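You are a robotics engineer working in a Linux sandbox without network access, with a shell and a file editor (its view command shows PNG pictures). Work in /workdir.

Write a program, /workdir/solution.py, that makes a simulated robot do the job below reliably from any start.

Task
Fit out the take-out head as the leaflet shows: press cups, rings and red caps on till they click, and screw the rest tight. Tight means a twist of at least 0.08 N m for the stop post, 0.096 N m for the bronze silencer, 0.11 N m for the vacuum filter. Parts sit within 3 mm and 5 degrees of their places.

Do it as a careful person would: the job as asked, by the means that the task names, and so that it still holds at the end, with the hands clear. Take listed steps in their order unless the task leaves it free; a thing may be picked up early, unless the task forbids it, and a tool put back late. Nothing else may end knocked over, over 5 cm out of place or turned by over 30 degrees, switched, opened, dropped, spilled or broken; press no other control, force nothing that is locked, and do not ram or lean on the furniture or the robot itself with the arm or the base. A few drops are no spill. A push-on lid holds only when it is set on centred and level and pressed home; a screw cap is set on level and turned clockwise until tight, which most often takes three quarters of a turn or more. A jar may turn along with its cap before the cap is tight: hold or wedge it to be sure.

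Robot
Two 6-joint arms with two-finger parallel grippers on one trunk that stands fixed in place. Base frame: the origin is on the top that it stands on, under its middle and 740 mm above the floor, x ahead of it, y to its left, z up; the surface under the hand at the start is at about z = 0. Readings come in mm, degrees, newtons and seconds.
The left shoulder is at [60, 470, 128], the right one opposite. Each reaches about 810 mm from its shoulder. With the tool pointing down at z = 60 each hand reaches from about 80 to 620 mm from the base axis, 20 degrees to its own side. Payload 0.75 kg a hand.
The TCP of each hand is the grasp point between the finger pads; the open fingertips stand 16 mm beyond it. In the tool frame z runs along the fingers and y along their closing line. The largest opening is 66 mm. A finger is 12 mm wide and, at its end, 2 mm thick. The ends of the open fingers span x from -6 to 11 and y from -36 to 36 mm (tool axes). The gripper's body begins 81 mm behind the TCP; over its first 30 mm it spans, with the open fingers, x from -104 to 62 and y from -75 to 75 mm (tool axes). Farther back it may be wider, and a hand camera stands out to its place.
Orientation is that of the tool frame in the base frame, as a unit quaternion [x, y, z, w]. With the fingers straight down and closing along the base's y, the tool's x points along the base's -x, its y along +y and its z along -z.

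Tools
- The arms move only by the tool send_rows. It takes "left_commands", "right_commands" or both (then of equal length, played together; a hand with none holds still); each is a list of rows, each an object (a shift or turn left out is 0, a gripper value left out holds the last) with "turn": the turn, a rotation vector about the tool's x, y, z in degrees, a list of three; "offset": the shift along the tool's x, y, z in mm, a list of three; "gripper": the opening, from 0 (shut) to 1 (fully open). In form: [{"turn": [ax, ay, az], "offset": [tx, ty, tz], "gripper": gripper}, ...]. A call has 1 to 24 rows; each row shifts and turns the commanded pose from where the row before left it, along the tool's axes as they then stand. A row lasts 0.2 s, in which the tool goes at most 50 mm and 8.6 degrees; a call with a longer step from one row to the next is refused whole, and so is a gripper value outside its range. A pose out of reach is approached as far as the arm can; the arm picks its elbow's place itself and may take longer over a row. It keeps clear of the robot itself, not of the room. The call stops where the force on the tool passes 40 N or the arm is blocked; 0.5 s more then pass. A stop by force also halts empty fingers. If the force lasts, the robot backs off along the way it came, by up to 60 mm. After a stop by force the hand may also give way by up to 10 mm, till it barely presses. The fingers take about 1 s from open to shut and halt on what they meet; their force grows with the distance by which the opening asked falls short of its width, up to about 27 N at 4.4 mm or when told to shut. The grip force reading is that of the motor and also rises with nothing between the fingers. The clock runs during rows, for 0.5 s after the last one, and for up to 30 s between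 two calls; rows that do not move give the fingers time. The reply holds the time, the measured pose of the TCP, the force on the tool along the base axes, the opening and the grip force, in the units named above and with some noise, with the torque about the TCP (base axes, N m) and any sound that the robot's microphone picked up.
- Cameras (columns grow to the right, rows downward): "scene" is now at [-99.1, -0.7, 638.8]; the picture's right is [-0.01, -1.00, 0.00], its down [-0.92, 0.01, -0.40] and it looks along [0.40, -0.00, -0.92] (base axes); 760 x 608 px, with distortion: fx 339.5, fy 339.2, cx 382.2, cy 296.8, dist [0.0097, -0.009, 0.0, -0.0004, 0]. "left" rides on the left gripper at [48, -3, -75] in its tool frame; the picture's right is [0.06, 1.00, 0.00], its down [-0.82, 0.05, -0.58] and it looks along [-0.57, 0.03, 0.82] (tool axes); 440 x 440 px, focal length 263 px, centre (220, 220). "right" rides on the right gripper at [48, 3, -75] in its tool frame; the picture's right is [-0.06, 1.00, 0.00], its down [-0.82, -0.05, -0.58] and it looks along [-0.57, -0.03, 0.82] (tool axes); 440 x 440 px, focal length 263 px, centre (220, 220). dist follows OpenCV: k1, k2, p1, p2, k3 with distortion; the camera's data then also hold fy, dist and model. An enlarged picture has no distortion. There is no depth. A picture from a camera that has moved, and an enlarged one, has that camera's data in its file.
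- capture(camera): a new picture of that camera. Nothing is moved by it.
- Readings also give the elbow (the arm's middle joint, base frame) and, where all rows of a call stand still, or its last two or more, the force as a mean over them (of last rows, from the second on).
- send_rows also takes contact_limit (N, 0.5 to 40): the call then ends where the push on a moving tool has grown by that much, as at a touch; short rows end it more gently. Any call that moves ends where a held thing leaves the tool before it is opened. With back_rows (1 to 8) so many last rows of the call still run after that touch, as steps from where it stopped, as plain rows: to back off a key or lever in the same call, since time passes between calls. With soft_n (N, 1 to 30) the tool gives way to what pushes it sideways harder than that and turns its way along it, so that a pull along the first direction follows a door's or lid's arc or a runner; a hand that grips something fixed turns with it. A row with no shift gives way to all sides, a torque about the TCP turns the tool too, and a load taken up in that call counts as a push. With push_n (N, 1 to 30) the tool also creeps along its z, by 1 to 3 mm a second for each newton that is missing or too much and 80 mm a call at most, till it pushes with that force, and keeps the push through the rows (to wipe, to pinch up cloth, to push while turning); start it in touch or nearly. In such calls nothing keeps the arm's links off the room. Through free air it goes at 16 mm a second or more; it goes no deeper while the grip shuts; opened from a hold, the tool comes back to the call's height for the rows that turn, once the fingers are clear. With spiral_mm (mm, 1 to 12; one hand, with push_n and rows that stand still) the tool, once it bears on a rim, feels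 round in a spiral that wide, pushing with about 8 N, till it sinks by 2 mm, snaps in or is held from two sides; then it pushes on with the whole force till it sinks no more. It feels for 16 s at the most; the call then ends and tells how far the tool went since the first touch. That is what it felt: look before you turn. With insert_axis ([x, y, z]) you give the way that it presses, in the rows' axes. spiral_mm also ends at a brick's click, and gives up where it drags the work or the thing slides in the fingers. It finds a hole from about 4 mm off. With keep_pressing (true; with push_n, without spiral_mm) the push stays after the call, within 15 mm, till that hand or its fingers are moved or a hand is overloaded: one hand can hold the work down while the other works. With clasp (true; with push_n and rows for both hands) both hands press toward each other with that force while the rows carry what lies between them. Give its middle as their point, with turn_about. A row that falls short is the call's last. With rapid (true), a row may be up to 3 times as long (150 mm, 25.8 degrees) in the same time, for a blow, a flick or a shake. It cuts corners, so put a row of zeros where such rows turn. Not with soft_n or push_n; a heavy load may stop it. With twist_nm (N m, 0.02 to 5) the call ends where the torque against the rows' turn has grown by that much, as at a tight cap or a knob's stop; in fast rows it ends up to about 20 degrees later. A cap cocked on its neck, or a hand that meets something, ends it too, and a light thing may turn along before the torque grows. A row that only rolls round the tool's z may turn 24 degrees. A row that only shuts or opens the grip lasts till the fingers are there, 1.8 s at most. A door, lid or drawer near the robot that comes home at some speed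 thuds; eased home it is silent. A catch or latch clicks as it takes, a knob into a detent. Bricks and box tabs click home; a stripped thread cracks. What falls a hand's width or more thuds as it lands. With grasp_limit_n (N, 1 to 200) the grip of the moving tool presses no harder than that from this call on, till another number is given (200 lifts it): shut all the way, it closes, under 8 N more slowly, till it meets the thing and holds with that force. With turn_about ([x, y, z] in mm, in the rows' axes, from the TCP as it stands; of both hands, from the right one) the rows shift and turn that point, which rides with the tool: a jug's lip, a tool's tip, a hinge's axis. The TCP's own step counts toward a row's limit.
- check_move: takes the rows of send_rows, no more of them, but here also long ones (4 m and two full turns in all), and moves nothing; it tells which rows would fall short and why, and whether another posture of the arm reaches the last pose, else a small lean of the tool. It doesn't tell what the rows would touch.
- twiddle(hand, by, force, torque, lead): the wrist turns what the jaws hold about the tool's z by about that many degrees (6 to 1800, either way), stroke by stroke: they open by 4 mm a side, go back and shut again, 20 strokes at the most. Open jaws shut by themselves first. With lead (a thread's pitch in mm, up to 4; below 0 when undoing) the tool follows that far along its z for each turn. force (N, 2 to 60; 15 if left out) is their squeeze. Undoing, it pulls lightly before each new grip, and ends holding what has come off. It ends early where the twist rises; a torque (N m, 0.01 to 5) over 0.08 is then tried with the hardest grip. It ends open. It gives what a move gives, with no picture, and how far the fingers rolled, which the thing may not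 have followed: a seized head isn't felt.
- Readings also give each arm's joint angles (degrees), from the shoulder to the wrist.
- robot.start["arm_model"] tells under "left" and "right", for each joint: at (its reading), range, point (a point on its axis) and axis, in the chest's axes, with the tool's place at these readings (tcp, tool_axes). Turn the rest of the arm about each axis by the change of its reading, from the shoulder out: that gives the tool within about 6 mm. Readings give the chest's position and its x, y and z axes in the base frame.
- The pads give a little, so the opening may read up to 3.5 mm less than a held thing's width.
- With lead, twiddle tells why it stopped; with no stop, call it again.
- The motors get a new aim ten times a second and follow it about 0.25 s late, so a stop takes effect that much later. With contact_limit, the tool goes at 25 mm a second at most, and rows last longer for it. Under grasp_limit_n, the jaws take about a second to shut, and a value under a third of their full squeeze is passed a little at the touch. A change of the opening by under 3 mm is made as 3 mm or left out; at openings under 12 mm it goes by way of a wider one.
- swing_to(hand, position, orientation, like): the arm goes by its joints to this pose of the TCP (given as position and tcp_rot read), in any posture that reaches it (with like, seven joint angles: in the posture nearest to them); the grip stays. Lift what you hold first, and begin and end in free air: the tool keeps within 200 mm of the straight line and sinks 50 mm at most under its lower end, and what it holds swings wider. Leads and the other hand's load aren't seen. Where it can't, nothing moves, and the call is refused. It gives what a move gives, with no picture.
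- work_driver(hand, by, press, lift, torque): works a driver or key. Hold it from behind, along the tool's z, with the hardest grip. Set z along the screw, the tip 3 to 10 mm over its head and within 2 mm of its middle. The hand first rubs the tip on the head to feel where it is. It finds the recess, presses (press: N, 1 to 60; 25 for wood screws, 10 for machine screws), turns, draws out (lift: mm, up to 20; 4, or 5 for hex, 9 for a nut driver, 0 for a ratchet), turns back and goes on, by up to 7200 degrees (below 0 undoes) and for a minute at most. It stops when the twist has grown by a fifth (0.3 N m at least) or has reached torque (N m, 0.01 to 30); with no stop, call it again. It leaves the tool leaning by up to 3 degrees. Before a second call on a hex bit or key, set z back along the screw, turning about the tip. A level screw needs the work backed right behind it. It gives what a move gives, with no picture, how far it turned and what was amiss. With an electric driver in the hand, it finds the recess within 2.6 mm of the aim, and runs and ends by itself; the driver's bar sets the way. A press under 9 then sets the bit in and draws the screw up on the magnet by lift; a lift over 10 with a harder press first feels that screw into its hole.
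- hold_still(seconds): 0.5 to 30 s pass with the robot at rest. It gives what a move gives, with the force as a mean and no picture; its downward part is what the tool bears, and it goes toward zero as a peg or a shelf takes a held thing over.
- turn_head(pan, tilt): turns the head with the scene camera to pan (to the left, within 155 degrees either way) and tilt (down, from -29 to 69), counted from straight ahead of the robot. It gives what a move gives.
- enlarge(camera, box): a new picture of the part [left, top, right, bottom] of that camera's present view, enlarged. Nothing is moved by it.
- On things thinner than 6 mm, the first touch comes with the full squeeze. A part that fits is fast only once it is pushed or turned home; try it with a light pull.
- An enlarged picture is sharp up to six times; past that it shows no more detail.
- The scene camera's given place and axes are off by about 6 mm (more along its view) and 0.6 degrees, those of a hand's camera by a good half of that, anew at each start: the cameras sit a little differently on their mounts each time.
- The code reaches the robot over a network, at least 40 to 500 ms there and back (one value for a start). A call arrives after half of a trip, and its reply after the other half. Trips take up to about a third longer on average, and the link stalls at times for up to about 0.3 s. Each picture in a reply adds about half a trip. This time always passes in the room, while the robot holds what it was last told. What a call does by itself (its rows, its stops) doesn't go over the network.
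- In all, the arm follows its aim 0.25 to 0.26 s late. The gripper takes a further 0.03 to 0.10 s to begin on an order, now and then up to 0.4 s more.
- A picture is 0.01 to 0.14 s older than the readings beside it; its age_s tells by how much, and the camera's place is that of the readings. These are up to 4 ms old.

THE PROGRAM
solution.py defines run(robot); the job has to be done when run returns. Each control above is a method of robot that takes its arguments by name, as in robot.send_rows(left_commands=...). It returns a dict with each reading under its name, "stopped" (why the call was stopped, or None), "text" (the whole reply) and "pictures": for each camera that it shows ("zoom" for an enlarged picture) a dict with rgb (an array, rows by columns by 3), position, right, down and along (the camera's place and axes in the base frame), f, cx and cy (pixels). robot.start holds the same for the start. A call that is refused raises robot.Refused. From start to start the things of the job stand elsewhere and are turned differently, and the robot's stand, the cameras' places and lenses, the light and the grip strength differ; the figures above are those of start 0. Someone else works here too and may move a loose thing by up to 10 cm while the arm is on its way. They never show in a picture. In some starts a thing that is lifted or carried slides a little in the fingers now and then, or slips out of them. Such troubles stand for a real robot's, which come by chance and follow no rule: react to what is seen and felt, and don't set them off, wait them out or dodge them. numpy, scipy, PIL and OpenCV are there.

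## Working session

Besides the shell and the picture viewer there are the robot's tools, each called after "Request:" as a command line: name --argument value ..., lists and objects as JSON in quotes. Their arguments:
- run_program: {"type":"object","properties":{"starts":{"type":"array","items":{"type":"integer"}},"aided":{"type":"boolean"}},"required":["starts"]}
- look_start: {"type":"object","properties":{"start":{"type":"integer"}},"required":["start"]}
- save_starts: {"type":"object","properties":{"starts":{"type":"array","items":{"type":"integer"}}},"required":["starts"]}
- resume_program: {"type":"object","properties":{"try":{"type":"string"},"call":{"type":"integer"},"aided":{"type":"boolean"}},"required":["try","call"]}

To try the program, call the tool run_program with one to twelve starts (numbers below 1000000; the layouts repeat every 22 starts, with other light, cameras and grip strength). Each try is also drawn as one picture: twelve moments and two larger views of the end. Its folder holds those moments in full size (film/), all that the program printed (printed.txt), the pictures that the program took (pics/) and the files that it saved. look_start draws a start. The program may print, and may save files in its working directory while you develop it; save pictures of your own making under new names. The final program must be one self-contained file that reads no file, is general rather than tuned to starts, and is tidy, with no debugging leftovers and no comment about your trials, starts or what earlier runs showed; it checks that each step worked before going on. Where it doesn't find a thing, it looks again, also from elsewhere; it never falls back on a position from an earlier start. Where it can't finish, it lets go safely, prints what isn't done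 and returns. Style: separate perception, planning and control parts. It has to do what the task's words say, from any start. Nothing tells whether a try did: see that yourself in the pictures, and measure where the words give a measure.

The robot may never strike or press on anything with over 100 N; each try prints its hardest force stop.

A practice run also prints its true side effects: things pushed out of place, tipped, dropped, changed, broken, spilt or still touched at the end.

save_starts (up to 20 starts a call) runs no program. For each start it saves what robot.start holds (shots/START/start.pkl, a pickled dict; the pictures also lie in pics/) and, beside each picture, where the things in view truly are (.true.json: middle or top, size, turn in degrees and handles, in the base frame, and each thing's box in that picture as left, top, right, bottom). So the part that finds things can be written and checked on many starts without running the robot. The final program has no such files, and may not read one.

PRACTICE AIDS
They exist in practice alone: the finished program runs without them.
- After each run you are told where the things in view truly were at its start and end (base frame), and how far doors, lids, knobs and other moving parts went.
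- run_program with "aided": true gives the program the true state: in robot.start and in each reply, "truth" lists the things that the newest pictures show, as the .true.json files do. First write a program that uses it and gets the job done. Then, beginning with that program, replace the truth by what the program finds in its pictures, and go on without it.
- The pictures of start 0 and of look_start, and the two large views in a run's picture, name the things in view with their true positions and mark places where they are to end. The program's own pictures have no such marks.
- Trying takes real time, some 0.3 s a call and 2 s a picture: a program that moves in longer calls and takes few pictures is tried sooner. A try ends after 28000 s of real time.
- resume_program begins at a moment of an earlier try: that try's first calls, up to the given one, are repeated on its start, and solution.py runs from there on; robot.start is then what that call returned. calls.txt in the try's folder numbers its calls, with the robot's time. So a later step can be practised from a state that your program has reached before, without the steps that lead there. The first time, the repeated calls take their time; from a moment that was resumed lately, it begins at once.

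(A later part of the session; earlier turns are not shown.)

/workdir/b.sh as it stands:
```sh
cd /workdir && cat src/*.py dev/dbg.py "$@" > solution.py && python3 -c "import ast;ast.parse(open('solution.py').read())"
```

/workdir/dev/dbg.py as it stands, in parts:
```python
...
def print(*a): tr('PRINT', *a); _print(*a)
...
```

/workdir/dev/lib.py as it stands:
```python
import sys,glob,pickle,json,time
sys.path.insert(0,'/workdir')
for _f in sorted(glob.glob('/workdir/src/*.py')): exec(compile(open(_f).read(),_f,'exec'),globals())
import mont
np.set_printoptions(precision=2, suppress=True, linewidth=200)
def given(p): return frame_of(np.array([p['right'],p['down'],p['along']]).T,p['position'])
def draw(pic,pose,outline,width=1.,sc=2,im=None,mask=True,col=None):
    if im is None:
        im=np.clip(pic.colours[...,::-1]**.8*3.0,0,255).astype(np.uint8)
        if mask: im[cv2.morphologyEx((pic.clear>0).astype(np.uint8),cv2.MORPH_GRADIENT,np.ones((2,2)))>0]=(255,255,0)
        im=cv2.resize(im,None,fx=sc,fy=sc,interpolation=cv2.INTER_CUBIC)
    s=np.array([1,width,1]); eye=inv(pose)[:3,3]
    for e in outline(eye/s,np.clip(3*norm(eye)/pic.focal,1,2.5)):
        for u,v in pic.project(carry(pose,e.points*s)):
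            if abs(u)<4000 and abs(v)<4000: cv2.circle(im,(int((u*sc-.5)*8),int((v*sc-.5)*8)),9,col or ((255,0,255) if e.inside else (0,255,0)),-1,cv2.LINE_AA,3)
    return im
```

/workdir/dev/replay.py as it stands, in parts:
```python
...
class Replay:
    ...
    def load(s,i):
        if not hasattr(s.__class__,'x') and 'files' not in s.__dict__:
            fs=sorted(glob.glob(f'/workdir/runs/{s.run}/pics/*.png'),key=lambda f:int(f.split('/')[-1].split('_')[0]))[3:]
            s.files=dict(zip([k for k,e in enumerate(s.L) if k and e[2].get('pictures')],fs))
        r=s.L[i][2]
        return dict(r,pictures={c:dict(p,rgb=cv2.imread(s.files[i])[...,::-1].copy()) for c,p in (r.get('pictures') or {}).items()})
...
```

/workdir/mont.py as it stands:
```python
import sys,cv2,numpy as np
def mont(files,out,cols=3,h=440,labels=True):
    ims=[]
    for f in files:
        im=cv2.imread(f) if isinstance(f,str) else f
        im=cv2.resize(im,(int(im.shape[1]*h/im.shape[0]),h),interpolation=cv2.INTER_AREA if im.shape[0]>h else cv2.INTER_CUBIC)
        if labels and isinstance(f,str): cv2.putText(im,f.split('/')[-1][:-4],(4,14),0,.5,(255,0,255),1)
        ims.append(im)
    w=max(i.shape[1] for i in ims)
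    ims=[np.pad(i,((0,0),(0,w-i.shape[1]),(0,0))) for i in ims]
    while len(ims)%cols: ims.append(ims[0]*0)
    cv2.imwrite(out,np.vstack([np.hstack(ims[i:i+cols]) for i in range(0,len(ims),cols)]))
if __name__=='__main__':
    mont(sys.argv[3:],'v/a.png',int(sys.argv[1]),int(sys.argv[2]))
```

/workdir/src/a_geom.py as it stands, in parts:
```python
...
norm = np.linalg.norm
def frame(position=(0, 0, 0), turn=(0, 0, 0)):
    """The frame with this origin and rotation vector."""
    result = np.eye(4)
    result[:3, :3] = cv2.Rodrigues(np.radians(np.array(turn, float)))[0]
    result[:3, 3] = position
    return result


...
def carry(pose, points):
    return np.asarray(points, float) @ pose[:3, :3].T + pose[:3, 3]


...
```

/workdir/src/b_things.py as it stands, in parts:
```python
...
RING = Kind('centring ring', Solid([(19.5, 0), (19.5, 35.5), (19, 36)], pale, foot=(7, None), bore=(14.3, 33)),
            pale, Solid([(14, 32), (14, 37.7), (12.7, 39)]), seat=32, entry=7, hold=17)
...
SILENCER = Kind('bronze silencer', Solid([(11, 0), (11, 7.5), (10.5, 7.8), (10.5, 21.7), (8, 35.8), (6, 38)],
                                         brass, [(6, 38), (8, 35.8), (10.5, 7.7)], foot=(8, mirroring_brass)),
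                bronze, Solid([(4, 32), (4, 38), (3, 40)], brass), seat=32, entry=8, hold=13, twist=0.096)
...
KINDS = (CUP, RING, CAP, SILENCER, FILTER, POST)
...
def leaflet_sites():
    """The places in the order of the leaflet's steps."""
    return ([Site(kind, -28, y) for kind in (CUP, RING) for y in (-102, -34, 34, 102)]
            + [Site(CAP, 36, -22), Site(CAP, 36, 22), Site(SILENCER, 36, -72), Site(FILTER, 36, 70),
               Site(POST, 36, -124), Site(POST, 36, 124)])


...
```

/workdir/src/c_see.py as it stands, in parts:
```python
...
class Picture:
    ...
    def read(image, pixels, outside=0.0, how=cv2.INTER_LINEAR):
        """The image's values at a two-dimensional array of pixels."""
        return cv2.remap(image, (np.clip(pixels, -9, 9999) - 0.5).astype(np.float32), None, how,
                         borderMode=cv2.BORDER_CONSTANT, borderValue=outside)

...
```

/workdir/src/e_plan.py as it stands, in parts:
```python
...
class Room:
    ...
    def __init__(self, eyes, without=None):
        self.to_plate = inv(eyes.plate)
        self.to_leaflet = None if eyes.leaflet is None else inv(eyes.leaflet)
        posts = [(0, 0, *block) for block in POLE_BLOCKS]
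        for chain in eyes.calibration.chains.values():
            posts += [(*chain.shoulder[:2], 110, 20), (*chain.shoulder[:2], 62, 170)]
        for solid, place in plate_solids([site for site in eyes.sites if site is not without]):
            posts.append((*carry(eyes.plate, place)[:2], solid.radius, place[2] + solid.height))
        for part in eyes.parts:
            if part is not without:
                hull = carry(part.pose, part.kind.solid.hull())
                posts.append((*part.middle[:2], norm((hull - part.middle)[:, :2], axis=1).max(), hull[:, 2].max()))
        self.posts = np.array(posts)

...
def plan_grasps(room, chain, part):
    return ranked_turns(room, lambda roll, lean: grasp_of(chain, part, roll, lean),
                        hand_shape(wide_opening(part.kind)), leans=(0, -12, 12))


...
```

```bash
cd /workdir && cat > dev/b7.py <<'E'
exec(open('/workdir/dev/lib.py').read())
for s in range(22):
    T=json.load(open(f'shots/{s}/pics/000_scene.true.json'))['things']
    P=[(min(norm(np.array(t['centre'][:2])-(60,y)) for y in (470,-470)),norm(t['centre'][:2]),t['name'].split()[1]) for t in T if t['name'] in [k.name for k in KINDS]]
    pl=[t for t in T if 'plate' in t['name']][0]; F=frame((*pl['centre'][:2],0),(0,0,pl['yaw']+90))
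    d=[[norm(carry(F,x.base)[:2]-(60,y)) for x in leaflet_sites()] for y in (470,-470)]
    need=[d[x.kind in (RING,SILENCER)][i] for i,x in enumerate(leaflet_sites())]
    print(s,'near sh',[(round(a),n) for a,b,n in sorted(P)[:2]],'far',round(max(P)[0]),'pole',round(min(p[1] for p in P)),'relays',[int(n) for n in need if n>540], 'max best',round(np.min(d,0).max()))
E
python3 dev/b7.py
```

```text
0 near sh [(201, 'filter'), (203, 'ring')] far 405 pole 201 relays [569, 578, 607] max best 471
1 near sh [(174, 'ring'), (183, 'cup')] far 382 pole 137 relays [602, 562, 544, 640] max best 498
2 near sh [(131, 'ring'), (150, 'cup')] far 449 pole 209 relays [577, 575, 600] max best 488
3 near sh [(129, 'ring'), (200, 'cup')] far 383 pole 120 relays [668, 602, 578, 679] max best 485
4 near sh [(130, 'ring'), (147, 'ring')] far 350 pole 203 relays [628, 560, 550, 652] max best 474
5 near sh [(139, 'ring'), (199, 'cup')] far 350 pole 150 relays [566, 581, 619] max best 494
6 near sh [(157, 'ring'), (162, 'filter')] far 383 pole 188 relays [615, 547, 546, 646] max best 478
7 near sh [(145, 'filter'), (186, 'ring')] far 412 pole 184 relays [545, 613, 585] max best 486
8 near sh [(153, 'cup'), (172, 'cup')] far 396 pole 78 relays [577, 645, 553] max best 476
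9 near sh [(134, 'ring'), (173, 'cup')] far 402 pole 103 relays [676, 608, 541, 596, 552, 698] max best 471
10 near sh [(156, 'silencer'), (162, 'filter')] far 375 pole 104 relays [637, 572, 543, 643] max best 482
11 near sh [(146, 'filter'), (147, 'ring')] far 405 pole 159 relays [609, 542, 551, 548, 645] max best 487
12 near sh [(169, 'ring'), (187, 'ring')] far 411 pole 170 relays [674, 608, 543, 581, 682] max best 478
13 near sh [(165, 'cup'), (176, 'filter')] far 440 pole 215 relays [612, 545, 541, 553, 649] max best 474
14 near sh [(145, 'filter'), (145, 'ring')] far 388 pole 153 relays [566, 587, 601] max best 476
15 near sh [(162, 'cap'), (164, 'filter')] far 334 pole 160 relays [565, 583, 605] max best 471
16 near sh [(170, 'ring'), (189, 'cup')] far 440 pole 156 relays [613, 545, 540, 641] max best 465
17 near sh [(146, 'filter'), (150, 'ring')] far 377 pole 121 relays [580, 564, 598] max best 480
18 near sh [(144, 'filter'), (147, 'ring')] far 385 pole 156 relays [595, 560, 623] max best 479
19 near sh [(132, 'cup'), (148, 'filter')] far 365 pole 185 relays [583, 649, 547] max best 471
20 near sh [(146, 'ring'), (200, 'cup')] far 367 pole 108 relays [595, 552, 615] max best 469
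21 near sh [(159, 'ring'), (201, 'silencer')] far 370 pole 188 relays [626, 560, 565, 662] max best 479
```

```bash
cd /workdir && sed -i 's/(\*chain.shoulder\[:2\], 62, 170)/(*chain.shoulder[:2], 76, 175)/; s/leans=(0, -12, 12))/leans=(0, -10, 10, -20, 20))/' src/e_plan.py && ./b.sh
```

```text
(no output)
```

Request:
run_program --starts '[8,9,10,20,12,13,14,16,3,19,4,0]' --aided true

```text
start 8: the program ran to its end; ended at 859 s after 545 calls; force stops 0; side effects: none; picture: runs/021_start8/film.png
truly, at the start (base frame, mm): take-out head plate middle [179.0, 61.0, 25.0], turned -99.0 degrees; suction cup middle [213.0, 458.0, 13.0], turned -66.0 degrees; centring ring middle [183.0, -187.0, 18.0], turned -88.0 degrees; suction cup middle [371.0, 302.0, 13.0], turned -89.0 degrees; centring ring middle [184.0, -249.0, 18.0], turned -115.0 degrees; suction cup middle [120.0, 309.0, 13.0], turned -69.0 degrees; centring ring middle [243.0, -153.0, 18.0], turned -82.0 degrees; suction cup middle [292.0, 266.0, 13.0], turned -87.0 degrees; centring ring middle [176.0, -315.0, 18.0], turned -103.0 degrees; blanking cap middle [147.0, 252.0, 10.0], turned -129.0 degrees; stop post middle [30.0, 210.0, 21.0], turned -85.0 degrees; blanking cap middle [192.0, 244.0, 10.0], turned -108.0 degrees; stop post middle [61.0, 155.0, 21.0], turned -104.0 degrees; bronze silencer middle [12.0, -77.0, 19.0], turned -85.0 degrees; vacuum filter middle [71.0, 271.0, 20.0], turned -109.0 degrees; insulating tape middle [580.0, -470.0, 10.0], turned -90.0 degrees
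truly, at the end (base frame, mm): take-out head plate middle [179.0, 61.0, 25.0], turned -99.0 degrees; suction cup middle [167.0, 166.0, 52.0], turned -130.0 degrees; centring ring middle [136.0, -36.0, 50.0], turned -75.0 degrees; suction cup middle [157.0, 98.0, 52.0], turned -153.0 degrees; centring ring middle [167.0, 166.0, 50.0], turned 97.0 degrees; suction cup middle [146.0, 31.0, 52.0], turned -48.0 degrees; centring ring middle [146.0, 31.0, 50.0], turned -58.0 degrees; suction cup middle [136.0, -36.0, 52.0], turned -83.0 degrees; centring ring middle [157.0, 98.0, 50.0], turned 114.0 degrees; blanking cap middle [218.0, 77.0, 42.0], turned -130.0 degrees; stop post middle [30.0, 210.0, 21.0], turned -85.0 degrees; blanking cap middle [212.0, 33.0, 42.0], turned -135.0 degrees; stop post middle [61.0, 155.0, 21.0], turned -104.0 degrees; bronze silencer middle [12.0, -77.0, 19.0], turned -85.0 degrees; vacuum filter middle [71.0, 271.0, 20.0], turned -109.0 degrees; leaflet middle [394.0, -8.0, 133.0], turned -89.0 degrees
the right arm was stopped: out of reach; looking again
the right arm was stopped: out of reach; looking again
Stopped: the right arm was stopped: out of reach
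Not done: bronze silencer, vacuum filter, stop post, stop post
cpu 19 s

start 9: the program ran to its end; ended at 1461 s after 907 calls; force stops 2, the hardest at 40 N; side effects: none; picture: runs/021_start9/film.png
truly, at the start (base frame, mm): take-out head plate middle [148.0, -97.0, 25.0], turned -80.0 degrees; suction cup middle [186.0, 351.0, 13.0], turned -104.0 degrees; centring ring middle [179.0, -302.0, 18.0], turned -85.0 degrees; suction cup middle [324.0, 252.0, 13.0], turned -56.0 degrees; centring ring middle [144.0, -365.0, 18.0], turned -104.0 degrees; suction cup middle [250.0, 231.0, 13.0], turned -78.0 degrees; centring ring middle [253.0, -293.0, 18.0], turned -85.0 degrees; suction cup middle [234.0, 108.0, 13.0], turned -80.0 degrees; centring ring middle [280.0, -366.0, 18.0], turned -85.0 degrees; blanking cap middle [234.0, 194.0, 10.0], turned -75.0 degrees; stop post middle [154.0, 100.0, 21.0], turned -82.0 degrees; blanking cap middle [69.0, 77.0, 10.0], turned -56.0 degrees; stop post middle [132.0, 184.0, 21.0], turned -82.0 degrees; bronze silencer middle [-7.0, -267.0, 19.0], turned -110.0 degrees; vacuum filter middle [151.0, 290.0, 20.0], turned -113.0 degrees; insulating tape middle [580.0, -570.0, 10.0], turned -90.0 degrees
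truly, at the end (base frame, mm): take-out head plate middle [153.0, -102.0, 25.0], turned -80.0 degrees; suction cup middle [119.0, -73.0, 52.0], turned -135.0 degrees; centring ring middle [143.0, -207.0, 50.0], turned -67.0 degrees; suction cup middle [131.0, -140.0, 52.0], turned -117.0 degrees; centring ring middle [131.0, -140.0, 50.0], turned -79.0 degrees; suction cup middle [143.0, -207.0, 52.0], turned -95.0 degrees; centring ring middle [107.0, -7.0, 50.0], turned 0.0 degrees; suction cup middle [227.0, 31.0, 10.0], turned -22.0 degrees; centring ring middle [119.0, -73.0, 50.0], turned -26.0 degrees; blanking cap middle [184.0, -74.0, 42.0], turned -123.0 degrees; stop post middle [210.0, -218.0, 53.0], turned -159.0 degrees; blanking cap middle [192.0, -117.0, 42.0], turned -167.0 degrees; stop post middle [166.0, 26.0, 53.0], turned 16.0 degrees; bronze silencer middle [201.0, -167.0, 51.0], turned -34.0 degrees; vacuum filter middle [176.0, -27.0, 52.0], turned -8.0 degrees; insulating tape middle [580.0, -570.0, 10.0], turned -90.0 degrees
the suction cup is not where it was; looking again
no loose suction cup is to be seen; looking again
no loose suction cup is to be seen; looking again
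no loose suction cup is to be seen; looking again
no loose suction cup is to be seen; looking again
no loose suction cup is to be seen; looking again
Not done: suction cup
cpu 39 s

start 10: the program ran to its end; ended at 1063 s after 731 calls; force stops 0; side effects: to stop1 is still touched; picture: runs/021_start10/film.png
truly, at the start (base frame, mm): take-out head plate middle [183.0, -47.0, 25.0], turned -60.0 degrees; suction cup middle [189.0, 312.0, 13.0], turned -67.0 degrees; centring ring middle [158.0, -259.0, 18.0], turned -85.0 degrees; suction cup middle [182.0, 261.0, 13.0], turned -98.0 degrees; centring ring middle [49.0, -274.0, 18.0], turned -95.0 degrees; suction cup middle [289.0, 257.0, 13.0], turned -76.0 degrees; centring ring middle [295.0, -273.0, 18.0], turned -84.0 degrees; suction cup middle [281.0, 170.0, 13.0], turned -55.0 degrees; centring ring middle [223.0, -245.0, 18.0], turned -107.0 degrees; blanking cap middle [233.0, 137.0, 10.0], turned -76.0 degrees; stop post middle [15.0, 184.0, 21.0], turned -77.0 degrees; blanking cap middle [117.0, 211.0, 10.0], turned -119.0 degrees; stop post middle [1.0, 104.0, 21.0], turned -115.0 degrees; bronze silencer middle [124.0, -328.0, 19.0], turned -126.0 degrees; vacuum filter middle [83.0, 310.0, 20.0], turned -107.0 degrees; leaflet middle [471.0, -75.0, 133.0], turned -88.0 degrees
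truly, at the end (base frame, mm): take-out head plate middle [185.0, -48.0, 25.0], turned -61.0 degrees; suction cup middle [111.0, 28.0, 52.0], turned -100.0 degrees; centring ring middle [177.0, -91.0, 50.0], turned -76.0 degrees; suction cup middle [177.0, -91.0, 52.0], turned -144.0 degrees; centring ring middle [144.0, -32.0, 50.0], turned -107.0 degrees; suction cup middle [144.0, -32.0, 52.0], turned -116.0 degrees; centring ring middle [111.0, 28.0, 50.0], turned -40.0 degrees; suction cup middle [209.0, -151.0, 52.0], turned -119.0 degrees; centring ring middle [209.0, -151.0, 50.0], turned -98.0 degrees; blanking cap middle [227.0, -50.0, 42.0], turned -107.0 degrees; stop post middle [15.0, 184.0, 21.0], turned -77.0 degrees; blanking cap middle [206.0, -11.0, 42.0], turned -116.0 degrees; stop post middle [0.0, 102.0, 126.0], turned -115.0 degrees; bronze silencer middle [251.0, -94.0, 51.0], turned -33.0 degrees; vacuum filter middle [183.0, 31.0, 52.0], turned 16.0 degrees; insulating tape middle [580.0, -570.0, 10.0], turned -90.0 degrees
no loose centring ring is to be seen; looking again
there is no clear way for the left hand; looking again
Stopped: there is no clear way for the left hand
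Not done: stop post, stop post
cpu 25 s

start 20: the program ran to its end; ended at 1136 s after 768 calls; force stops 0; side effects: none; picture: runs/021_start20/film.png
truly, at the start (base frame, mm): take-out head plate middle [162.0, -11.0, 25.0], turned -75.0 degrees; suction cup middle [235.0, 374.0, 13.0], turned -68.0 degrees; centring ring middle [120.0, -218.0, 18.0], turned -71.0 degrees; suction cup middle [300.0, 311.0, 13.0], turned -58.0 degrees; centring ring middle [98.0, -329.0, 18.0], turned -84.0 degrees; suction cup middle [141.0, 277.0, 13.0], turned -116.0 degrees; centring ring middle [256.0, -206.0, 18.0], turned -84.0 degrees; suction cup middle [262.0, 203.0, 13.0], turned -88.0 degrees; centring ring middle [238.0, -313.0, 18.0], turned -56.0 degrees; blanking cap middle [219.0, 239.0, 10.0], turned -125.0 degrees; stop post middle [30.0, 104.0, 21.0], turned -84.0 degrees; blanking cap middle [159.0, 208.0, 10.0], turned -68.0 degrees; stop post middle [99.0, 170.0, 21.0], turned -123.0 degrees; bronze silencer middle [193.0, -227.0, 19.0], turned -75.0 degrees; vacuum filter middle [76.0, 253.0, 20.0], turned -112.0 degrees; leaflet middle [392.0, 66.0, 133.0], turned -91.0 degrees
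truly, at the end (base frame, mm): take-out head plate middle [165.0, -11.0, 25.0], turned -76.0 degrees; suction cup middle [114.0, 81.0, 52.0], turned -123.0 degrees; centring ring middle [162.0, -117.0, 50.0], turned -69.0 degrees; suction cup middle [130.0, 15.0, 52.0], turned -64.0 degrees; centring ring middle [130.0, 15.0, 50.0], turned -77.0 degrees; suction cup middle [146.0, -51.0, 52.0], turned -132.0 degrees; centring ring middle [146.0, -51.0, 50.0], turned -75.0 degrees; suction cup middle [162.0, -117.0, 52.0], turned -163.0 degrees; centring ring middle [114.0, 81.0, 50.0], turned 136.0 degrees; blanking cap middle [195.0, 19.0, 42.0], turned -146.0 degrees; stop post middle [229.0, -123.0, 53.0], turned -164.0 degrees; blanking cap middle [205.0, -24.0, 42.0], turned -73.0 degrees; stop post middle [171.0, 118.0, 53.0], turned -4.0 degrees; bronze silencer middle [217.0, -73.0, 51.0], turned 59.0 degrees; vacuum filter middle [183.0, 65.0, 52.0], turned 19.0 degrees; insulating tape middle [580.0, -570.0, 10.0], turned -90.0 degrees
the suction cup is not where it was; looking again
The take-out head is fitted out.
cpu 26 s

start 12: the program ran to its end; ended at 1710 s after 859 calls; force stops 0; side effects: none; picture: runs/021_start12/film.png
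truly, at the start (base frame, mm): take-out head plate middle [178.0, -86.0, 25.0], turned -63.0 degrees; suction cup middle [381.0, 304.0, 13.0], turned -55.0 degrees; centring ring middle [91.0, -286.0, 18.0], turned -122.0 degrees; suction cup middle [270.0, 286.0, 13.0], turned -59.0 degrees; centring ring middle [182.0, -283.0, 18.0], turned -89.0 degrees; suction cup middle [300.0, 236.0, 13.0], turned -73.0 degrees; centring ring middle [282.0, -298.0, 18.0], turned -102.0 degrees; suction cup middle [237.0, 99.0, 13.0], turned -120.0 degrees; centring ring middle [193.0, -365.0, 18.0], turned -121.0 degrees; blanking cap middle [256.0, 173.0, 10.0], turned -70.0 degrees; stop post middle [74.0, 186.0, 21.0], turned -69.0 degrees; blanking cap middle [170.0, 199.0, 10.0], turned -95.0 degrees; stop post middle [25.0, 168.0, 21.0], turned -120.0 degrees; bronze silencer middle [21.0, -244.0, 19.0], turned -69.0 degrees; vacuum filter middle [160.0, 282.0, 20.0], turned -87.0 degrees; leaflet middle [472.0, -37.0, 133.0], turned -104.0 degrees
truly, at the end (base frame, mm): take-out head plate middle [181.0, -87.0, 25.0], turned -64.0 degrees; suction cup middle [112.0, -7.0, 52.0], turned -115.0 degrees; centring ring middle [171.0, -130.0, 50.0], turned -131.0 degrees; suction cup middle [141.0, -69.0, 52.0], turned -110.0 degrees; centring ring middle [200.0, -191.0, 50.0], turned -84.0 degrees; suction cup middle [171.0, -130.0, 52.0], turned -127.0 degrees; centring ring middle [141.0, -69.0, 50.0], turned -91.0 degrees; suction cup middle [200.0, -191.0, 52.0], turned -163.0 degrees; centring ring middle [112.0, -7.0, 50.0], turned -77.0 degrees; blanking cap middle [223.0, -91.0, 42.0], turned -118.0 degrees; stop post middle [268.0, -183.0, 53.0], turned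 54.0 degrees; blanking cap middle [204.0, -52.0, 42.0], turned -98.0 degrees; stop post middle [160.0, 40.0, 53.0], turned -1.0 degrees; bronze silencer middle [245.0, -136.0, 51.0], turned 19.0 degrees; vacuum filter middle [183.0, -8.0, 52.0], turned 17.0 degrees; insulating tape middle [580.0, -570.0, 10.0], turned -90.0 degrees
no loose centring ring is to be seen; looking again
The take-out head is fitted out.
cpu 26 s

start 13: the program ran to its end; ended at 113 s after 59 calls; force stops 0; side effects: to cup3 is still touched; picture: runs/021_start13/film.png
truly, at the start (base frame, mm): take-out head plate middle [165.0, -40.0, 25.0], turned -96.0 degrees; suction cup middle [199.0, 381.0, 13.0], turned -100.0 degrees; centring ring middle [143.0, -242.0, 18.0], turned -118.0 degrees; suction cup middle [390.0, 266.0, 13.0], turned -65.0 degrees; centring ring middle [175.0, -306.0, 18.0], turned -99.0 degrees; suction cup middle [269.0, 209.0, 13.0], turned -62.0 degrees; centring ring middle [256.0, -243.0, 18.0], turned -92.0 degrees; suction cup middle [265.0, 81.0, 13.0], turned -91.0 degrees; centring ring middle [302.0, -310.0, 18.0], turned -72.0 degrees; blanking cap middle [226.0, 147.0, 10.0], turned -83.0 degrees; stop post middle [161.0, 271.0, 21.0], turned -68.0 degrees; blanking cap middle [181.0, 144.0, 10.0], turned -89.0 degrees; stop post middle [120.0, 212.0, 21.0], turned -75.0 degrees; bronze silencer middle [-31.0, -213.0, 19.0], turned -68.0 degrees; vacuum filter middle [113.0, 302.0, 20.0], turned -51.0 degrees; leaflet middle [461.0, -2.0, 133.0], turned -109.0 degrees
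truly, at the end (base frame, mm): take-out head plate middle [165.0, -40.0, 25.0], turned -96.0 degrees; suction cup middle [199.0, 381.0, 13.0], turned -100.0 degrees; centring ring middle [143.0, -242.0, 18.0], turned -118.0 degrees; suction cup middle [390.0, 266.0, 13.0], turned -65.0 degrees; centring ring middle [175.0, -306.0, 18.0], turned -99.0 degrees; suction cup middle [269.0, 209.0, 13.0], turned -62.0 degrees; centring ring middle [256.0, -243.0, 18.0], turned -92.0 degrees; suction cup middle [266.0, 83.0, 127.0], turned -94.0 degrees; centring ring middle [302.0, -310.0, 18.0], turned -72.0 degrees; blanking cap middle [226.0, 147.0, 10.0], turned -83.0 degrees; stop post middle [161.0, 271.0, 21.0], turned -68.0 degrees; blanking cap middle [181.0, 144.0, 10.0], turned -89.0 degrees; stop post middle [120.0, 212.0, 21.0], turned -75.0 degrees; bronze silencer middle [-31.0, -213.0, 19.0], turned -68.0 degrees; vacuum filter middle [113.0, 302.0, 20.0], turned -51.0 degrees; leaflet middle [461.0, -2.0, 133.0], turned -109.0 degrees
there is no clear way for the left hand; looking again
Stopped: there is no clear way for the left hand
Not done: suction cup, suction cup, suction cup, suction cup, centring ring, centring ring, centring ring, centring ring, blanking cap, blanking cap, bronze silencer, vacuum filter, stop post, stop post
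cpu 7 s

start 14: the program ran to its end; ended at 109 s after 61 calls; force stops 0; side effects: to cup3 is still touched; picture: runs/021_start14/film.png
truly, at the start (base frame, mm): take-out head plate middle [163.0, 9.0, 25.0], turned -92.0 degrees; suction cup middle [277.0, 400.0, 13.0], turned -85.0 degrees; centring ring middle [149.0, -188.0, 18.0], turned -85.0 degrees; suction cup middle [329.0, 327.0, 13.0], turned -114.0 degrees; centring ring middle [106.0, -332.0, 18.0], turned -102.0 degrees; suction cup middle [279.0, 309.0, 13.0], turned -79.0 degrees; centring ring middle [212.0, -177.0, 18.0], turned -88.0 degrees; suction cup middle [274.0, 146.0, 13.0], turned -103.0 degrees; centring ring middle [291.0, -257.0, 18.0], turned -112.0 degrees; blanking cap middle [66.0, 240.0, 10.0], turned -115.0 degrees; stop post middle [21.0, 177.0, 21.0], turned -59.0 degrees; blanking cap middle [64.0, 139.0, 10.0], turned -59.0 degrees; stop post middle [107.0, 253.0, 21.0], turned -84.0 degrees; bronze silencer middle [53.0, -199.0, 19.0], turned -87.0 degrees; vacuum filter middle [169.0, 374.0, 20.0], turned -89.0 degrees; insulating tape middle [580.0, -520.0, 10.0], turned -90.0 degrees
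truly, at the end (base frame, mm): take-out head plate middle [163.0, 9.0, 25.0], turned -92.0 degrees; suction cup middle [277.0, 400.0, 13.0], turned -85.0 degrees; centring ring middle [149.0, -188.0, 18.0], turned -85.0 degrees; suction cup middle [329.0, 327.0, 13.0], turned -114.0 degrees; centring ring middle [106.0, -332.0, 18.0], turned -102.0 degrees; suction cup middle [279.0, 309.0, 13.0], turned -79.0 degrees; centring ring middle [212.0, -177.0, 18.0], turned -88.0 degrees; suction cup middle [274.0, 147.0, 129.0], turned -104.0 degrees; centring ring middle [291.0, -257.0, 18.0], turned -112.0 degrees; blanking cap middle [66.0, 240.0, 10.0], turned -115.0 degrees; stop post middle [21.0, 177.0, 21.0], turned -59.0 degrees; blanking cap middle [64.0, 139.0, 10.0], turned -59.0 degrees; stop post middle [107.0, 253.0, 21.0], turned -84.0 degrees; bronze silencer middle [53.0, -199.0, 19.0], turned -87.0 degrees; vacuum filter middle [169.0, 374.0, 20.0], turned -89.0 degrees; leaflet middle [461.0, 50.0, 133.0], turned -73.0 degrees
there is no clear way for the left hand; looking again
Stopped: there is no clear way for the left hand
Not done: suction cup, suction cup, suction cup, suction cup, centring ring, centring ring, centring ring, centring ring, blanking cap, blanking cap, bronze silencer, vacuum filter, stop post, stop post
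cpu 8 s

start 16: the program ran to its end; ended at 668 s after 416 calls; force stops 0; side effects: to nest3 is still touched; picture: runs/021_start16/film.png
truly, at the start (base frame, mm): take-out head plate middle [123.0, -40.0, 25.0], turned -89.0 degrees; suction cup middle [211.0, 356.0, 13.0], turned -113.0 degrees; centring ring middle [269.0, -229.0, 18.0], turned -88.0 degrees; suction cup middle [130.0, 223.0, 13.0], turned -72.0 degrees; centring ring middle [127.0, -260.0, 18.0], turned -128.0 degrees; suction cup middle [294.0, 97.0, 13.0], turned -73.0 degrees; centring ring middle [181.0, -351.0, 18.0], turned -71.0 degrees; suction cup middle [129.0, 173.0, 13.0], turned -94.0 degrees; centring ring middle [340.0, -340.0, 18.0], turned -79.0 degrees; blanking cap middle [58.0, 255.0, 10.0], turned -82.0 degrees; stop post middle [219.0, 115.0, 21.0], turned -60.0 degrees; blanking cap middle [62.0, 185.0, 10.0], turned -70.0 degrees; stop post middle [14.0, 155.0, 21.0], turned -120.0 degrees; bronze silencer middle [41.0, -254.0, 19.0], turned -105.0 degrees; vacuum filter middle [180.0, 283.0, 20.0], turned -106.0 degrees; insulating tape middle [580.0, -570.0, 10.0], turned -90.0 degrees
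truly, at the end (base frame, mm): take-out head plate middle [123.0, -40.0, 25.0], turned -89.0 degrees; suction cup middle [93.0, 62.0, 52.0], turned -163.0 degrees; centring ring middle [96.0, -74.0, 50.0], turned -51.0 degrees; suction cup middle [94.0, -6.0, 52.0], turned -86.0 degrees; centring ring middle [97.0, -142.0, 50.0], turned -116.0 degrees; suction cup middle [97.0, -142.0, 52.0], turned 96.0 degrees; centring ring middle [181.0, -351.0, 18.0], turned -71.0 degrees; suction cup middle [96.0, -74.0, 52.0], turned 15.0 degrees; centring ring middle [206.0, -393.0, 55.0], turned -155.0 degrees; blanking cap middle [58.0, 255.0, 10.0], turned -82.0 degrees; stop post middle [219.0, 115.0, 21.0], turned -60.0 degrees; blanking cap middle [62.0, 185.0, 10.0], turned -70.0 degrees; stop post middle [14.0, 155.0, 21.0], turned -120.0 degrees; bronze silencer middle [41.0, -254.0, 19.0], turned -105.0 degrees; vacuum filter middle [180.0, 283.0, 20.0], turned -106.0 degrees; insulating tape middle [580.0, -570.0, 10.0], turned -90.0 degrees
the centring ring does not show in the fingers; looking again
Stopped: the centring ring does not show in the fingers
Not done: centring ring, centring ring, blanking cap, blanking cap, bronze silencer, vacuum filter, stop post, stop post
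cpu 15 s

start 3: the program ran to its end; ended at 1579 s after 865 calls; force stops 0; side effects: none; picture: runs/021_start3/film.png
truly, at the start (base frame, mm): take-out head plate middle [180.0, -80.0, 25.0], turned -66.0 degrees; suction cup middle [233.0, 369.0, 13.0], turned -61.0 degrees; centring ring middle [152.0, -288.0, 18.0], turned -87.0 degrees; suction cup middle [316.0, 278.0, 13.0], turned -110.0 degrees; centring ring middle [67.0, -341.0, 18.0], turned -92.0 degrees; suction cup middle [265.0, 267.0, 13.0], turned -120.0 degrees; centring ring middle [220.0, -276.0, 18.0], turned -64.0 degrees; suction cup middle [246.0, 161.0, 13.0], turned -119.0 degrees; centring ring middle [282.0, -377.0, 18.0], turned -123.0 degrees; blanking cap middle [322.0, 190.0, 10.0], turned -72.0 degrees; stop post middle [146.0, 213.0, 21.0], turned -63.0 degrees; blanking cap middle [117.0, 161.0, 10.0], turned -91.0 degrees; stop post middle [1.0, 120.0, 21.0], turned -107.0 degrees; bronze silencer middle [71.0, -268.0, 19.0], turned -98.0 degrees; vacuum filter middle [45.0, 164.0, 20.0], turned -87.0 degrees; insulating tape middle [580.0, -570.0, 10.0], turned -90.0 degrees
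truly, at the end (base frame, mm): take-out head plate middle [185.0, -81.0, 25.0], turned -66.0 degrees; suction cup middle [118.0, 1.0, 52.0], turned -115.0 degrees; centring ring middle [118.0, 1.0, 50.0], turned -63.0 degrees; suction cup middle [146.0, -62.0, 52.0], turned -158.0 degrees; centring ring middle [173.0, -124.0, 50.0], turned -103.0 degrees; suction cup middle [173.0, -124.0, 52.0], turned 146.0 degrees; centring ring middle [201.0, -186.0, 50.0], turned -49.0 degrees; suction cup middle [201.0, -186.0, 52.0], turned 162.0 degrees; centring ring middle [146.0, -62.0, 50.0], turned -36.0 degrees; blanking cap middle [209.0, -46.0, 42.0], turned -68.0 degrees; stop post middle [168.0, 47.0, 53.0], turned 43.0 degrees; blanking cap middle [227.0, -87.0, 42.0], turned -110.0 degrees; stop post middle [269.0, -180.0, 53.0], turned 119.0 degrees; bronze silencer middle [247.0, -132.0, 51.0], turned -7.0 degrees; vacuum filter middle [190.0, -3.0, 52.0], turned 50.0 degrees; insulating tape middle [580.0, -570.0, 10.0], turned -90.0 degrees
the suction cup is not where it was; looking again
no loose centring ring is to be seen; looking again
The take-out head is fitted out.
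cpu 27 s

start 19: the program ran to its end; ended at 1175 s after 739 calls; force stops 0; side effects: none; picture: runs/021_start19/film.png
truly, at the start (base frame, mm): take-out head plate middle [185.0, 59.0, 25.0], turned -117.0 degrees; suction cup middle [153.0, 376.0, 13.0], turned -98.0 degrees; centring ring middle [154.0, -182.0, 18.0], turned -102.0 degrees; suction cup middle [283.0, 382.0, 13.0], turned -98.0 degrees; centring ring middle [156.0, -307.0, 18.0], turned -95.0 degrees; suction cup middle [273.0, 333.0, 13.0], turned -85.0 degrees; centring ring middle [268.0, -170.0, 18.0], turned -106.0 degrees; suction cup middle [277.0, 244.0, 13.0], turned -124.0 degrees; centring ring middle [238.0, -254.0, 18.0], turned -113.0 degrees; blanking cap middle [133.0, 277.0, 10.0], turned -56.0 degrees; stop post middle [98.0, 315.0, 21.0], turned -104.0 degrees; blanking cap middle [83.0, 251.0, 10.0], turned -90.0 degrees; stop post middle [9.0, 185.0, 21.0], turned -90.0 degrees; bronze silencer middle [68.0, -185.0, 19.0], turned -114.0 degrees; vacuum filter middle [51.0, 322.0, 20.0], turned -116.0 degrees; insulating tape middle [580.0, -470.0, 10.0], turned -90.0 degrees
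truly, at the end (base frame, mm): take-out head plate middle [186.0, 61.0, 25.0], turned -116.0 degrees; suction cup middle [176.0, 104.0, 52.0], turned -127.0 degrees; centring ring middle [116.0, -18.0, 50.0], turned -89.0 degrees; suction cup middle [206.0, 165.0, 52.0], turned -111.0 degrees; centring ring middle [176.0, 104.0, 50.0], turned -53.0 degrees; suction cup middle [146.0, 43.0, 52.0], turned -100.0 degrees; centring ring middle [146.0, 43.0, 50.0], turned -80.0 degrees; suction cup middle [116.0, -18.0, 52.0], turned -162.0 degrees; centring ring middle [206.0, 165.0, 50.0], turned -79.0 degrees; blanking cap middle [228.0, 65.0, 42.0], turned -69.0 degrees; stop post middle [273.0, 156.0, 53.0], turned -50.0 degrees; blanking cap middle [209.0, 25.0, 42.0], turned -62.0 degrees; stop post middle [163.0, -66.0, 53.0], turned -50.0 degrees; bronze silencer middle [186.0, -19.0, 51.0], turned -7.0 degrees; vacuum filter middle [249.0, 108.0, 57.0], turned -114.0 degrees; insulating tape middle [580.0, -470.0, 10.0], turned -90.0 degrees
the vacuum filter is not home; looking again
Not done: vacuum filter
cpu 22 s

start 4: the program ran to its end; ended at 100 s after 61 calls; force stops 0; side effects: to cup3 is still touched; picture: runs/021_start4/film.png
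truly, at the start (base frame, mm): take-out head plate middle [169.0, -45.0, 25.0], turned -80.0 degrees; suction cup middle [275.0, 348.0, 13.0], turned -86.0 degrees; centring ring middle [190.0, -264.0, 18.0], turned -92.0 degrees; suction cup middle [245.0, 308.0, 13.0], turned -98.0 degrees; centring ring middle [80.0, -342.0, 18.0], turned -58.0 degrees; suction cup middle [240.0, 228.0, 13.0], turned -104.0 degrees; centring ring middle [284.0, -277.0, 18.0], turned -78.0 degrees; suction cup middle [166.0, 136.0, 13.0], turned -91.0 degrees; centring ring middle [170.0, -373.0, 18.0], turned -90.0 degrees; blanking cap middle [81.0, 194.0, 10.0], turned -116.0 degrees; stop post middle [22.0, 202.0, 21.0], turned -113.0 degrees; blanking cap middle [176.0, 216.0, 10.0], turned -99.0 degrees; stop post middle [125.0, 168.0, 21.0], turned -106.0 degrees; bronze silencer middle [106.0, -255.0, 19.0], turned -50.0 degrees; vacuum filter middle [166.0, 284.0, 20.0], turned -53.0 degrees; leaflet middle [409.0, 73.0, 133.0], turned -96.0 degrees
truly, at the end (base frame, mm): take-out head plate middle [169.0, -45.0, 25.0], turned -80.0 degrees; suction cup middle [275.0, 348.0, 13.0], turned -86.0 degrees; centring ring middle [190.0, -264.0, 18.0], turned -92.0 degrees; suction cup middle [245.0, 308.0, 13.0], turned -98.0 degrees; centring ring middle [80.0, -342.0, 18.0], turned -58.0 degrees; suction cup middle [240.0, 228.0, 13.0], turned -104.0 degrees; centring ring middle [284.0, -277.0, 18.0], turned -78.0 degrees; suction cup middle [164.0, 137.0, 126.0], turned -91.0 degrees; centring ring middle [170.0, -373.0, 18.0], turned -90.0 degrees; blanking cap middle [81.0, 194.0, 10.0], turned -116.0 degrees; stop post middle [22.0, 202.0, 21.0], turned -113.0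 degrees; blanking cap middle [176.0, 216.0, 10.0], turned -99.0 degrees; stop post middle [125.0, 168.0, 21.0], turned -106.0 degrees; bronze silencer middle [106.0, -255.0, 19.0], turned -50.0 degrees; vacuum filter middle [166.0, 284.0, 20.0], turned -53.0 degrees; leaflet middle [409.0, 73.0, 133.0], turned -96.0 degrees
there is no clear way for the left hand; looking again
Stopped: there is no clear way for the left hand
Not done: suction cup, suction cup, suction cup, suction cup, centring ring, centring ring, centring ring, centring ring, blanking cap, blanking cap, bronze silencer, vacuum filter, stop post, stop post
cpu 8 s

start 0: the program ran to its end; ended at 1224 s after 783 calls; force stops 1, the hardest at 57 N; side effects: none; picture: runs/021_start0/film.png
truly, at the start (base frame, mm): take-out head plate middle [144.0, -1.0, 25.0], turned -98.0 degrees; suction cup middle [362.0, 200.0, 13.0], turned -55.0 degrees; centring ring middle [143.0, -203.0, 18.0], turned -83.0 degrees; suction cup middle [129.0, 252.0, 13.0], turned -112.0 degrees; centring ring middle [127.0, -278.0, 18.0], turned -79.0 degrees; suction cup middle [307.0, 150.0, 13.0], turned -70.0 degrees; centring ring middle [199.0, -272.0, 18.0], turned -95.0 degrees; suction cup middle [230.0, 175.0, 13.0], turned -91.0 degrees; centring ring middle [252.0, -345.0, 18.0], turned -75.0 degrees; blanking cap middle [183.0, 224.0, 10.0], turned -83.0 degrees; stop post middle [49.0, 195.0, 21.0], turned -124.0 degrees; blanking cap middle [265.0, 135.0, 10.0], turned -91.0 degrees; stop post middle [141.0, 174.0, 21.0], turned -116.0 degrees; bronze silencer middle [212.0, -215.0, 19.0], turned -57.0 degrees; vacuum filter middle [207.0, 333.0, 20.0], turned -93.0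 degrees; leaflet middle [468.0, -148.0, 133.0], turned -108.0 degrees
truly, at the end (base frame, mm): take-out head plate middle [148.0, -4.0, 25.0], turned -98.0 degrees; suction cup middle [134.0, 101.0, 52.0], turned -91.0 degrees; centring ring middle [105.0, -100.0, 51.0], turned -79.0 degrees; suction cup middle [115.0, -33.0, 52.0], turned -121.0 degrees; centring ring middle [115.0, -33.0, 50.0], turned -80.0 degrees; suction cup middle [105.0, -101.0, 53.0], turned -11.0 degrees; centring ring middle [134.0, 101.0, 50.0], turned -161.0 degrees; suction cup middle [125.0, 34.0, 52.0], turned -118.0 degrees; centring ring middle [125.0, 34.0, 50.0], turned -24.0 degrees; blanking cap middle [186.0, 13.0, 42.0], turned -78.0 degrees; stop post middle [201.0, 114.0, 53.0], turned -28.0 degrees; blanking cap middle [180.0, -30.0, 42.0], turned -110.0 degrees; stop post middle [166.0, -131.0, 53.0], turned -18.0 degrees; bronze silencer middle [173.0, -80.0, 51.0], turned 33.0 degrees; vacuum filter middle [193.0, 61.0, 52.0], turned 0.0 degrees; insulating tape middle [580.0, -570.0, 10.0], turned -90.0 degrees
the suction cup is not where it was; looking again
the suction cup is not home; looking again
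the centring ring is not home; looking again
Not done: suction cup, centring ring
cpu 24 s
```

```bash
cd /workdir; cat > dev/t.sh <<'E'
#!/bin/bash
# t.sh run pattern before after
grep -v "^      [a-z]*\((LY.*)\)\? q" runs/$1/trace.txt | grep -m${5:-1} -B$3 -A$4 -- "$2" | sed 's/ plate \[.*//; s/ drift.*//' | cut -c1-${W:-175}
E
chmod +x dev/t.sh; for s in 13 14 4; do echo "--- $s"; dev/t.sh 021_start$s PRINT 3 2; done; echo --- 10;  dev/t.sh 021_start10 "PRINT there" 8 2; echo --- 8; dev/t.sh 021_start8 "PRINT" 8 22; echo --- 16; dev/t.sh 021_start16 PRINT 14 8
```

```text
--- 13
   #57 sight_again cup q0.88 [266.2  77.9  13.7] sup 1.00 len 89 w 1.00 step [ 0.17  0.26 -0.51 -0.01  0.04 -0.  ]
   #59 pick w 11.7 held [ 1.71 -0.   20.17]
#60 set_down left [ 72. -36.   0.]
PRINT there is no clear way for the left hand; looking again
#60 set_down left [ 72. -36.   0.]
PRINT Stopped: there is no clear way for the left hand
--- 14
   #59 sight_again cup q1.00 [277.4 145.5  14. ] sup 1.00 len 97 w 1.00 step [ 0.29  0.87  0.36 -0.13  0.01 -0.  ]
   #61 pick w 11.7 held [ 1.6   0.   18.69]
#62 set_down left [ 72. -36.   0.]
PRINT there is no clear way for the left hand; looking again
#62 set_down left [ 72. -36.   0.]
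PRINT Stopped: there is no clear way for the left hand
--- 4
   #59 sight_again cup q0.97 [165.8 139.7  13.6] sup 0.99 len 90 w 1.00 step [-0.23 -0.01 -0.06 -0.04  0.09 -0.  ]
   #61 pick w 11.6 held [ 0.61 -0.   20.11]
#62 set_down left [ 72. -36.   0.]
PRINT there is no clear way for the left hand; looking again
#62 set_down left [ 72. -36.   0.]
PRINT Stopped: there is no clear way for the left hand
--- 10
   #719 reachable (45.0, 0.0) clr 9.8 rank 0
   #720 plan_route n 14 clr 10 to [369. -99. 135.  45.   0.  -0.]
   #724 settle miss [-1.15  0.25  1.26]
   #725 sight_around post q0.97 [  4.9 106.   20.4] moved [ 0.24  0.91 -0.19] n=2
   #728 settle miss [-0.72 -0.15 -0.48]
   #729 sight_again post q0.97 [  4.2 106.3  21.1] sup 1.00 len 147 w 1.00 step [-0.65  0.22  0.63 -0.04 -0.12  0.  ]
   #731 pick w 17.6 held [ 0.63  0.   26.77]
#732 set_down left [ 72. -36.   0.]
PRINT there is no clear way for the left hand; looking again
#732 set_down left [ 72. -36.   0.]
PRINT Stopped: there is no clear way for the left hand
--- 8
#520 fit =========== bronze silencer (36, -72) t=810
#520 pick right silencer q0.98 [  9.7 -77.4  18.9]
   #521 plan_route n 17 clr 52 to [230.   0. 230.   0.   0.   0.]
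   #523 reachable (-150.0, 20.0) clr 11.7 rank 0
   #523 plan_route n 20 clr 21 to [ 391.   97.  135. -150.    0.   20.]
   #525 settle miss [-1.22  0.14 -1.27]
   #526 sight_around silencer q0.98 [  7.7 -77.2  19.1] moved [-2.01  0.22  0.25] n=4
      >> #527 ["right hand out of reach, approached as far as the arm can: row 3 (row 3: the arm would meet the robot's body; short by 8.0 mm and 0.0 degrees)"]
PRINT the right arm was stopped: out of reach; looking again
   #530 plan_route n 20 clr 20 to [230.   0. 230.   0.   0.   0.]
   #534 sight_plate scene True sup 0.97 len 878 w 1.00 step [-0.68 -0.46  0.29 -0.06  0.32 -0.05]
   #534 survey
#535 fit =========== bronze silencer (36, -72) t=838
#535 pick right silencer q0.85 [  9.1 -77.5  18.7]
   #536 reachable (150.0, 20.0) clr 11.6 rank 0
   #536 plan_route n 36 clr 16 to [391.  98. 135. 150.   0.  20.]
   #539 settle miss [1.18 0.06 0.28]
   #540 sight_around silencer q1.00 [  8.2 -76.3  19.8] moved [-0.96  1.17  1.09] n=4
      >> #542 ["right hand out of reach, approached as far as the arm can: row 1 (row 1: the arm would meet the robot's body; short by 11.0 mm and 1.0 degrees)"]
PRINT the right arm was stopped: out of reach; looking again
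      >> #545 ["right hand out of reach, approached as far as the arm can: row 1 (row 1: the arm would meet the robot's body; short by 23.0 mm and 3.0 degrees)"]
PRINT Stopped: the right arm was stopped: out of reach
PRINT Not done: bronze silencer, vacuum filter, stop post, stop post
--- 16
#383 pick right ring q1.00 [ 350.2 -341.4   18.3]
   #384 reachable (0.0, 0.0) clr 56.4 rank 0
   #385 plan_route n 14 clr 49 to [318.  24. 135.   0.   0.  -0.]
   #387 settle miss [-1.19  0.85  4.22]
   #388 sight_around ring q1.00 [ 350.1 -339.9   20. ] moved [-0.1   1.45  1.68] n=8
   #389 settle miss [ 0.23 -0.37  0.51]
   #390 sight_again ring q1.00 [ 350.3 -340.4   19.9] sup 1.00 len 138 w 1.00 step [ 0.3  -0.41 -0.1   0.18 -0.35  0.  ]
   #392 pick w 36.6 held [ 0.45  0.   31.27]
   #393 reachable (0.0, 0.0) clr 11.7 rank 0
   #393 plan_route n 17 clr 27 to [465.  84. 135.   0.   0.   0.]
   #398 settle miss [1.28 1.14 1.86]
   #400 sight_held foot [ 0.32  0.04 31.54] pivot 1.6 sup 0.99 len 134 w 1.00 step [ 0.13  0.04 -0.28  0.41 -1.61  0.  ]
   #400 sight_plate right True sup 0.90 len 170 w 1.00 step [ 0.11 -0.5  -0.32 -0.12  0.19  0.17]
   #409 settle miss [0.2  0.21 0.38]
PRINT the centring ring does not show in the fingers; looking again
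#412 set_down right [ 216. -396.    0.]
   #412 reachable (-75.0, 0.0) clr 14.5 rank 0
   #413 plan_route n 20 clr 34 to [173.  25. 135. -75.   0.  -0.]
   #415 settle miss [-0.78  1.58  1.28]
PRINT Stopped: the centring ring does not show in the fingers
PRINT Not done: centring ring, centring ring, blanking cap, blanking cap, bronze silencer, vacuum filter, stop post, stop post
```

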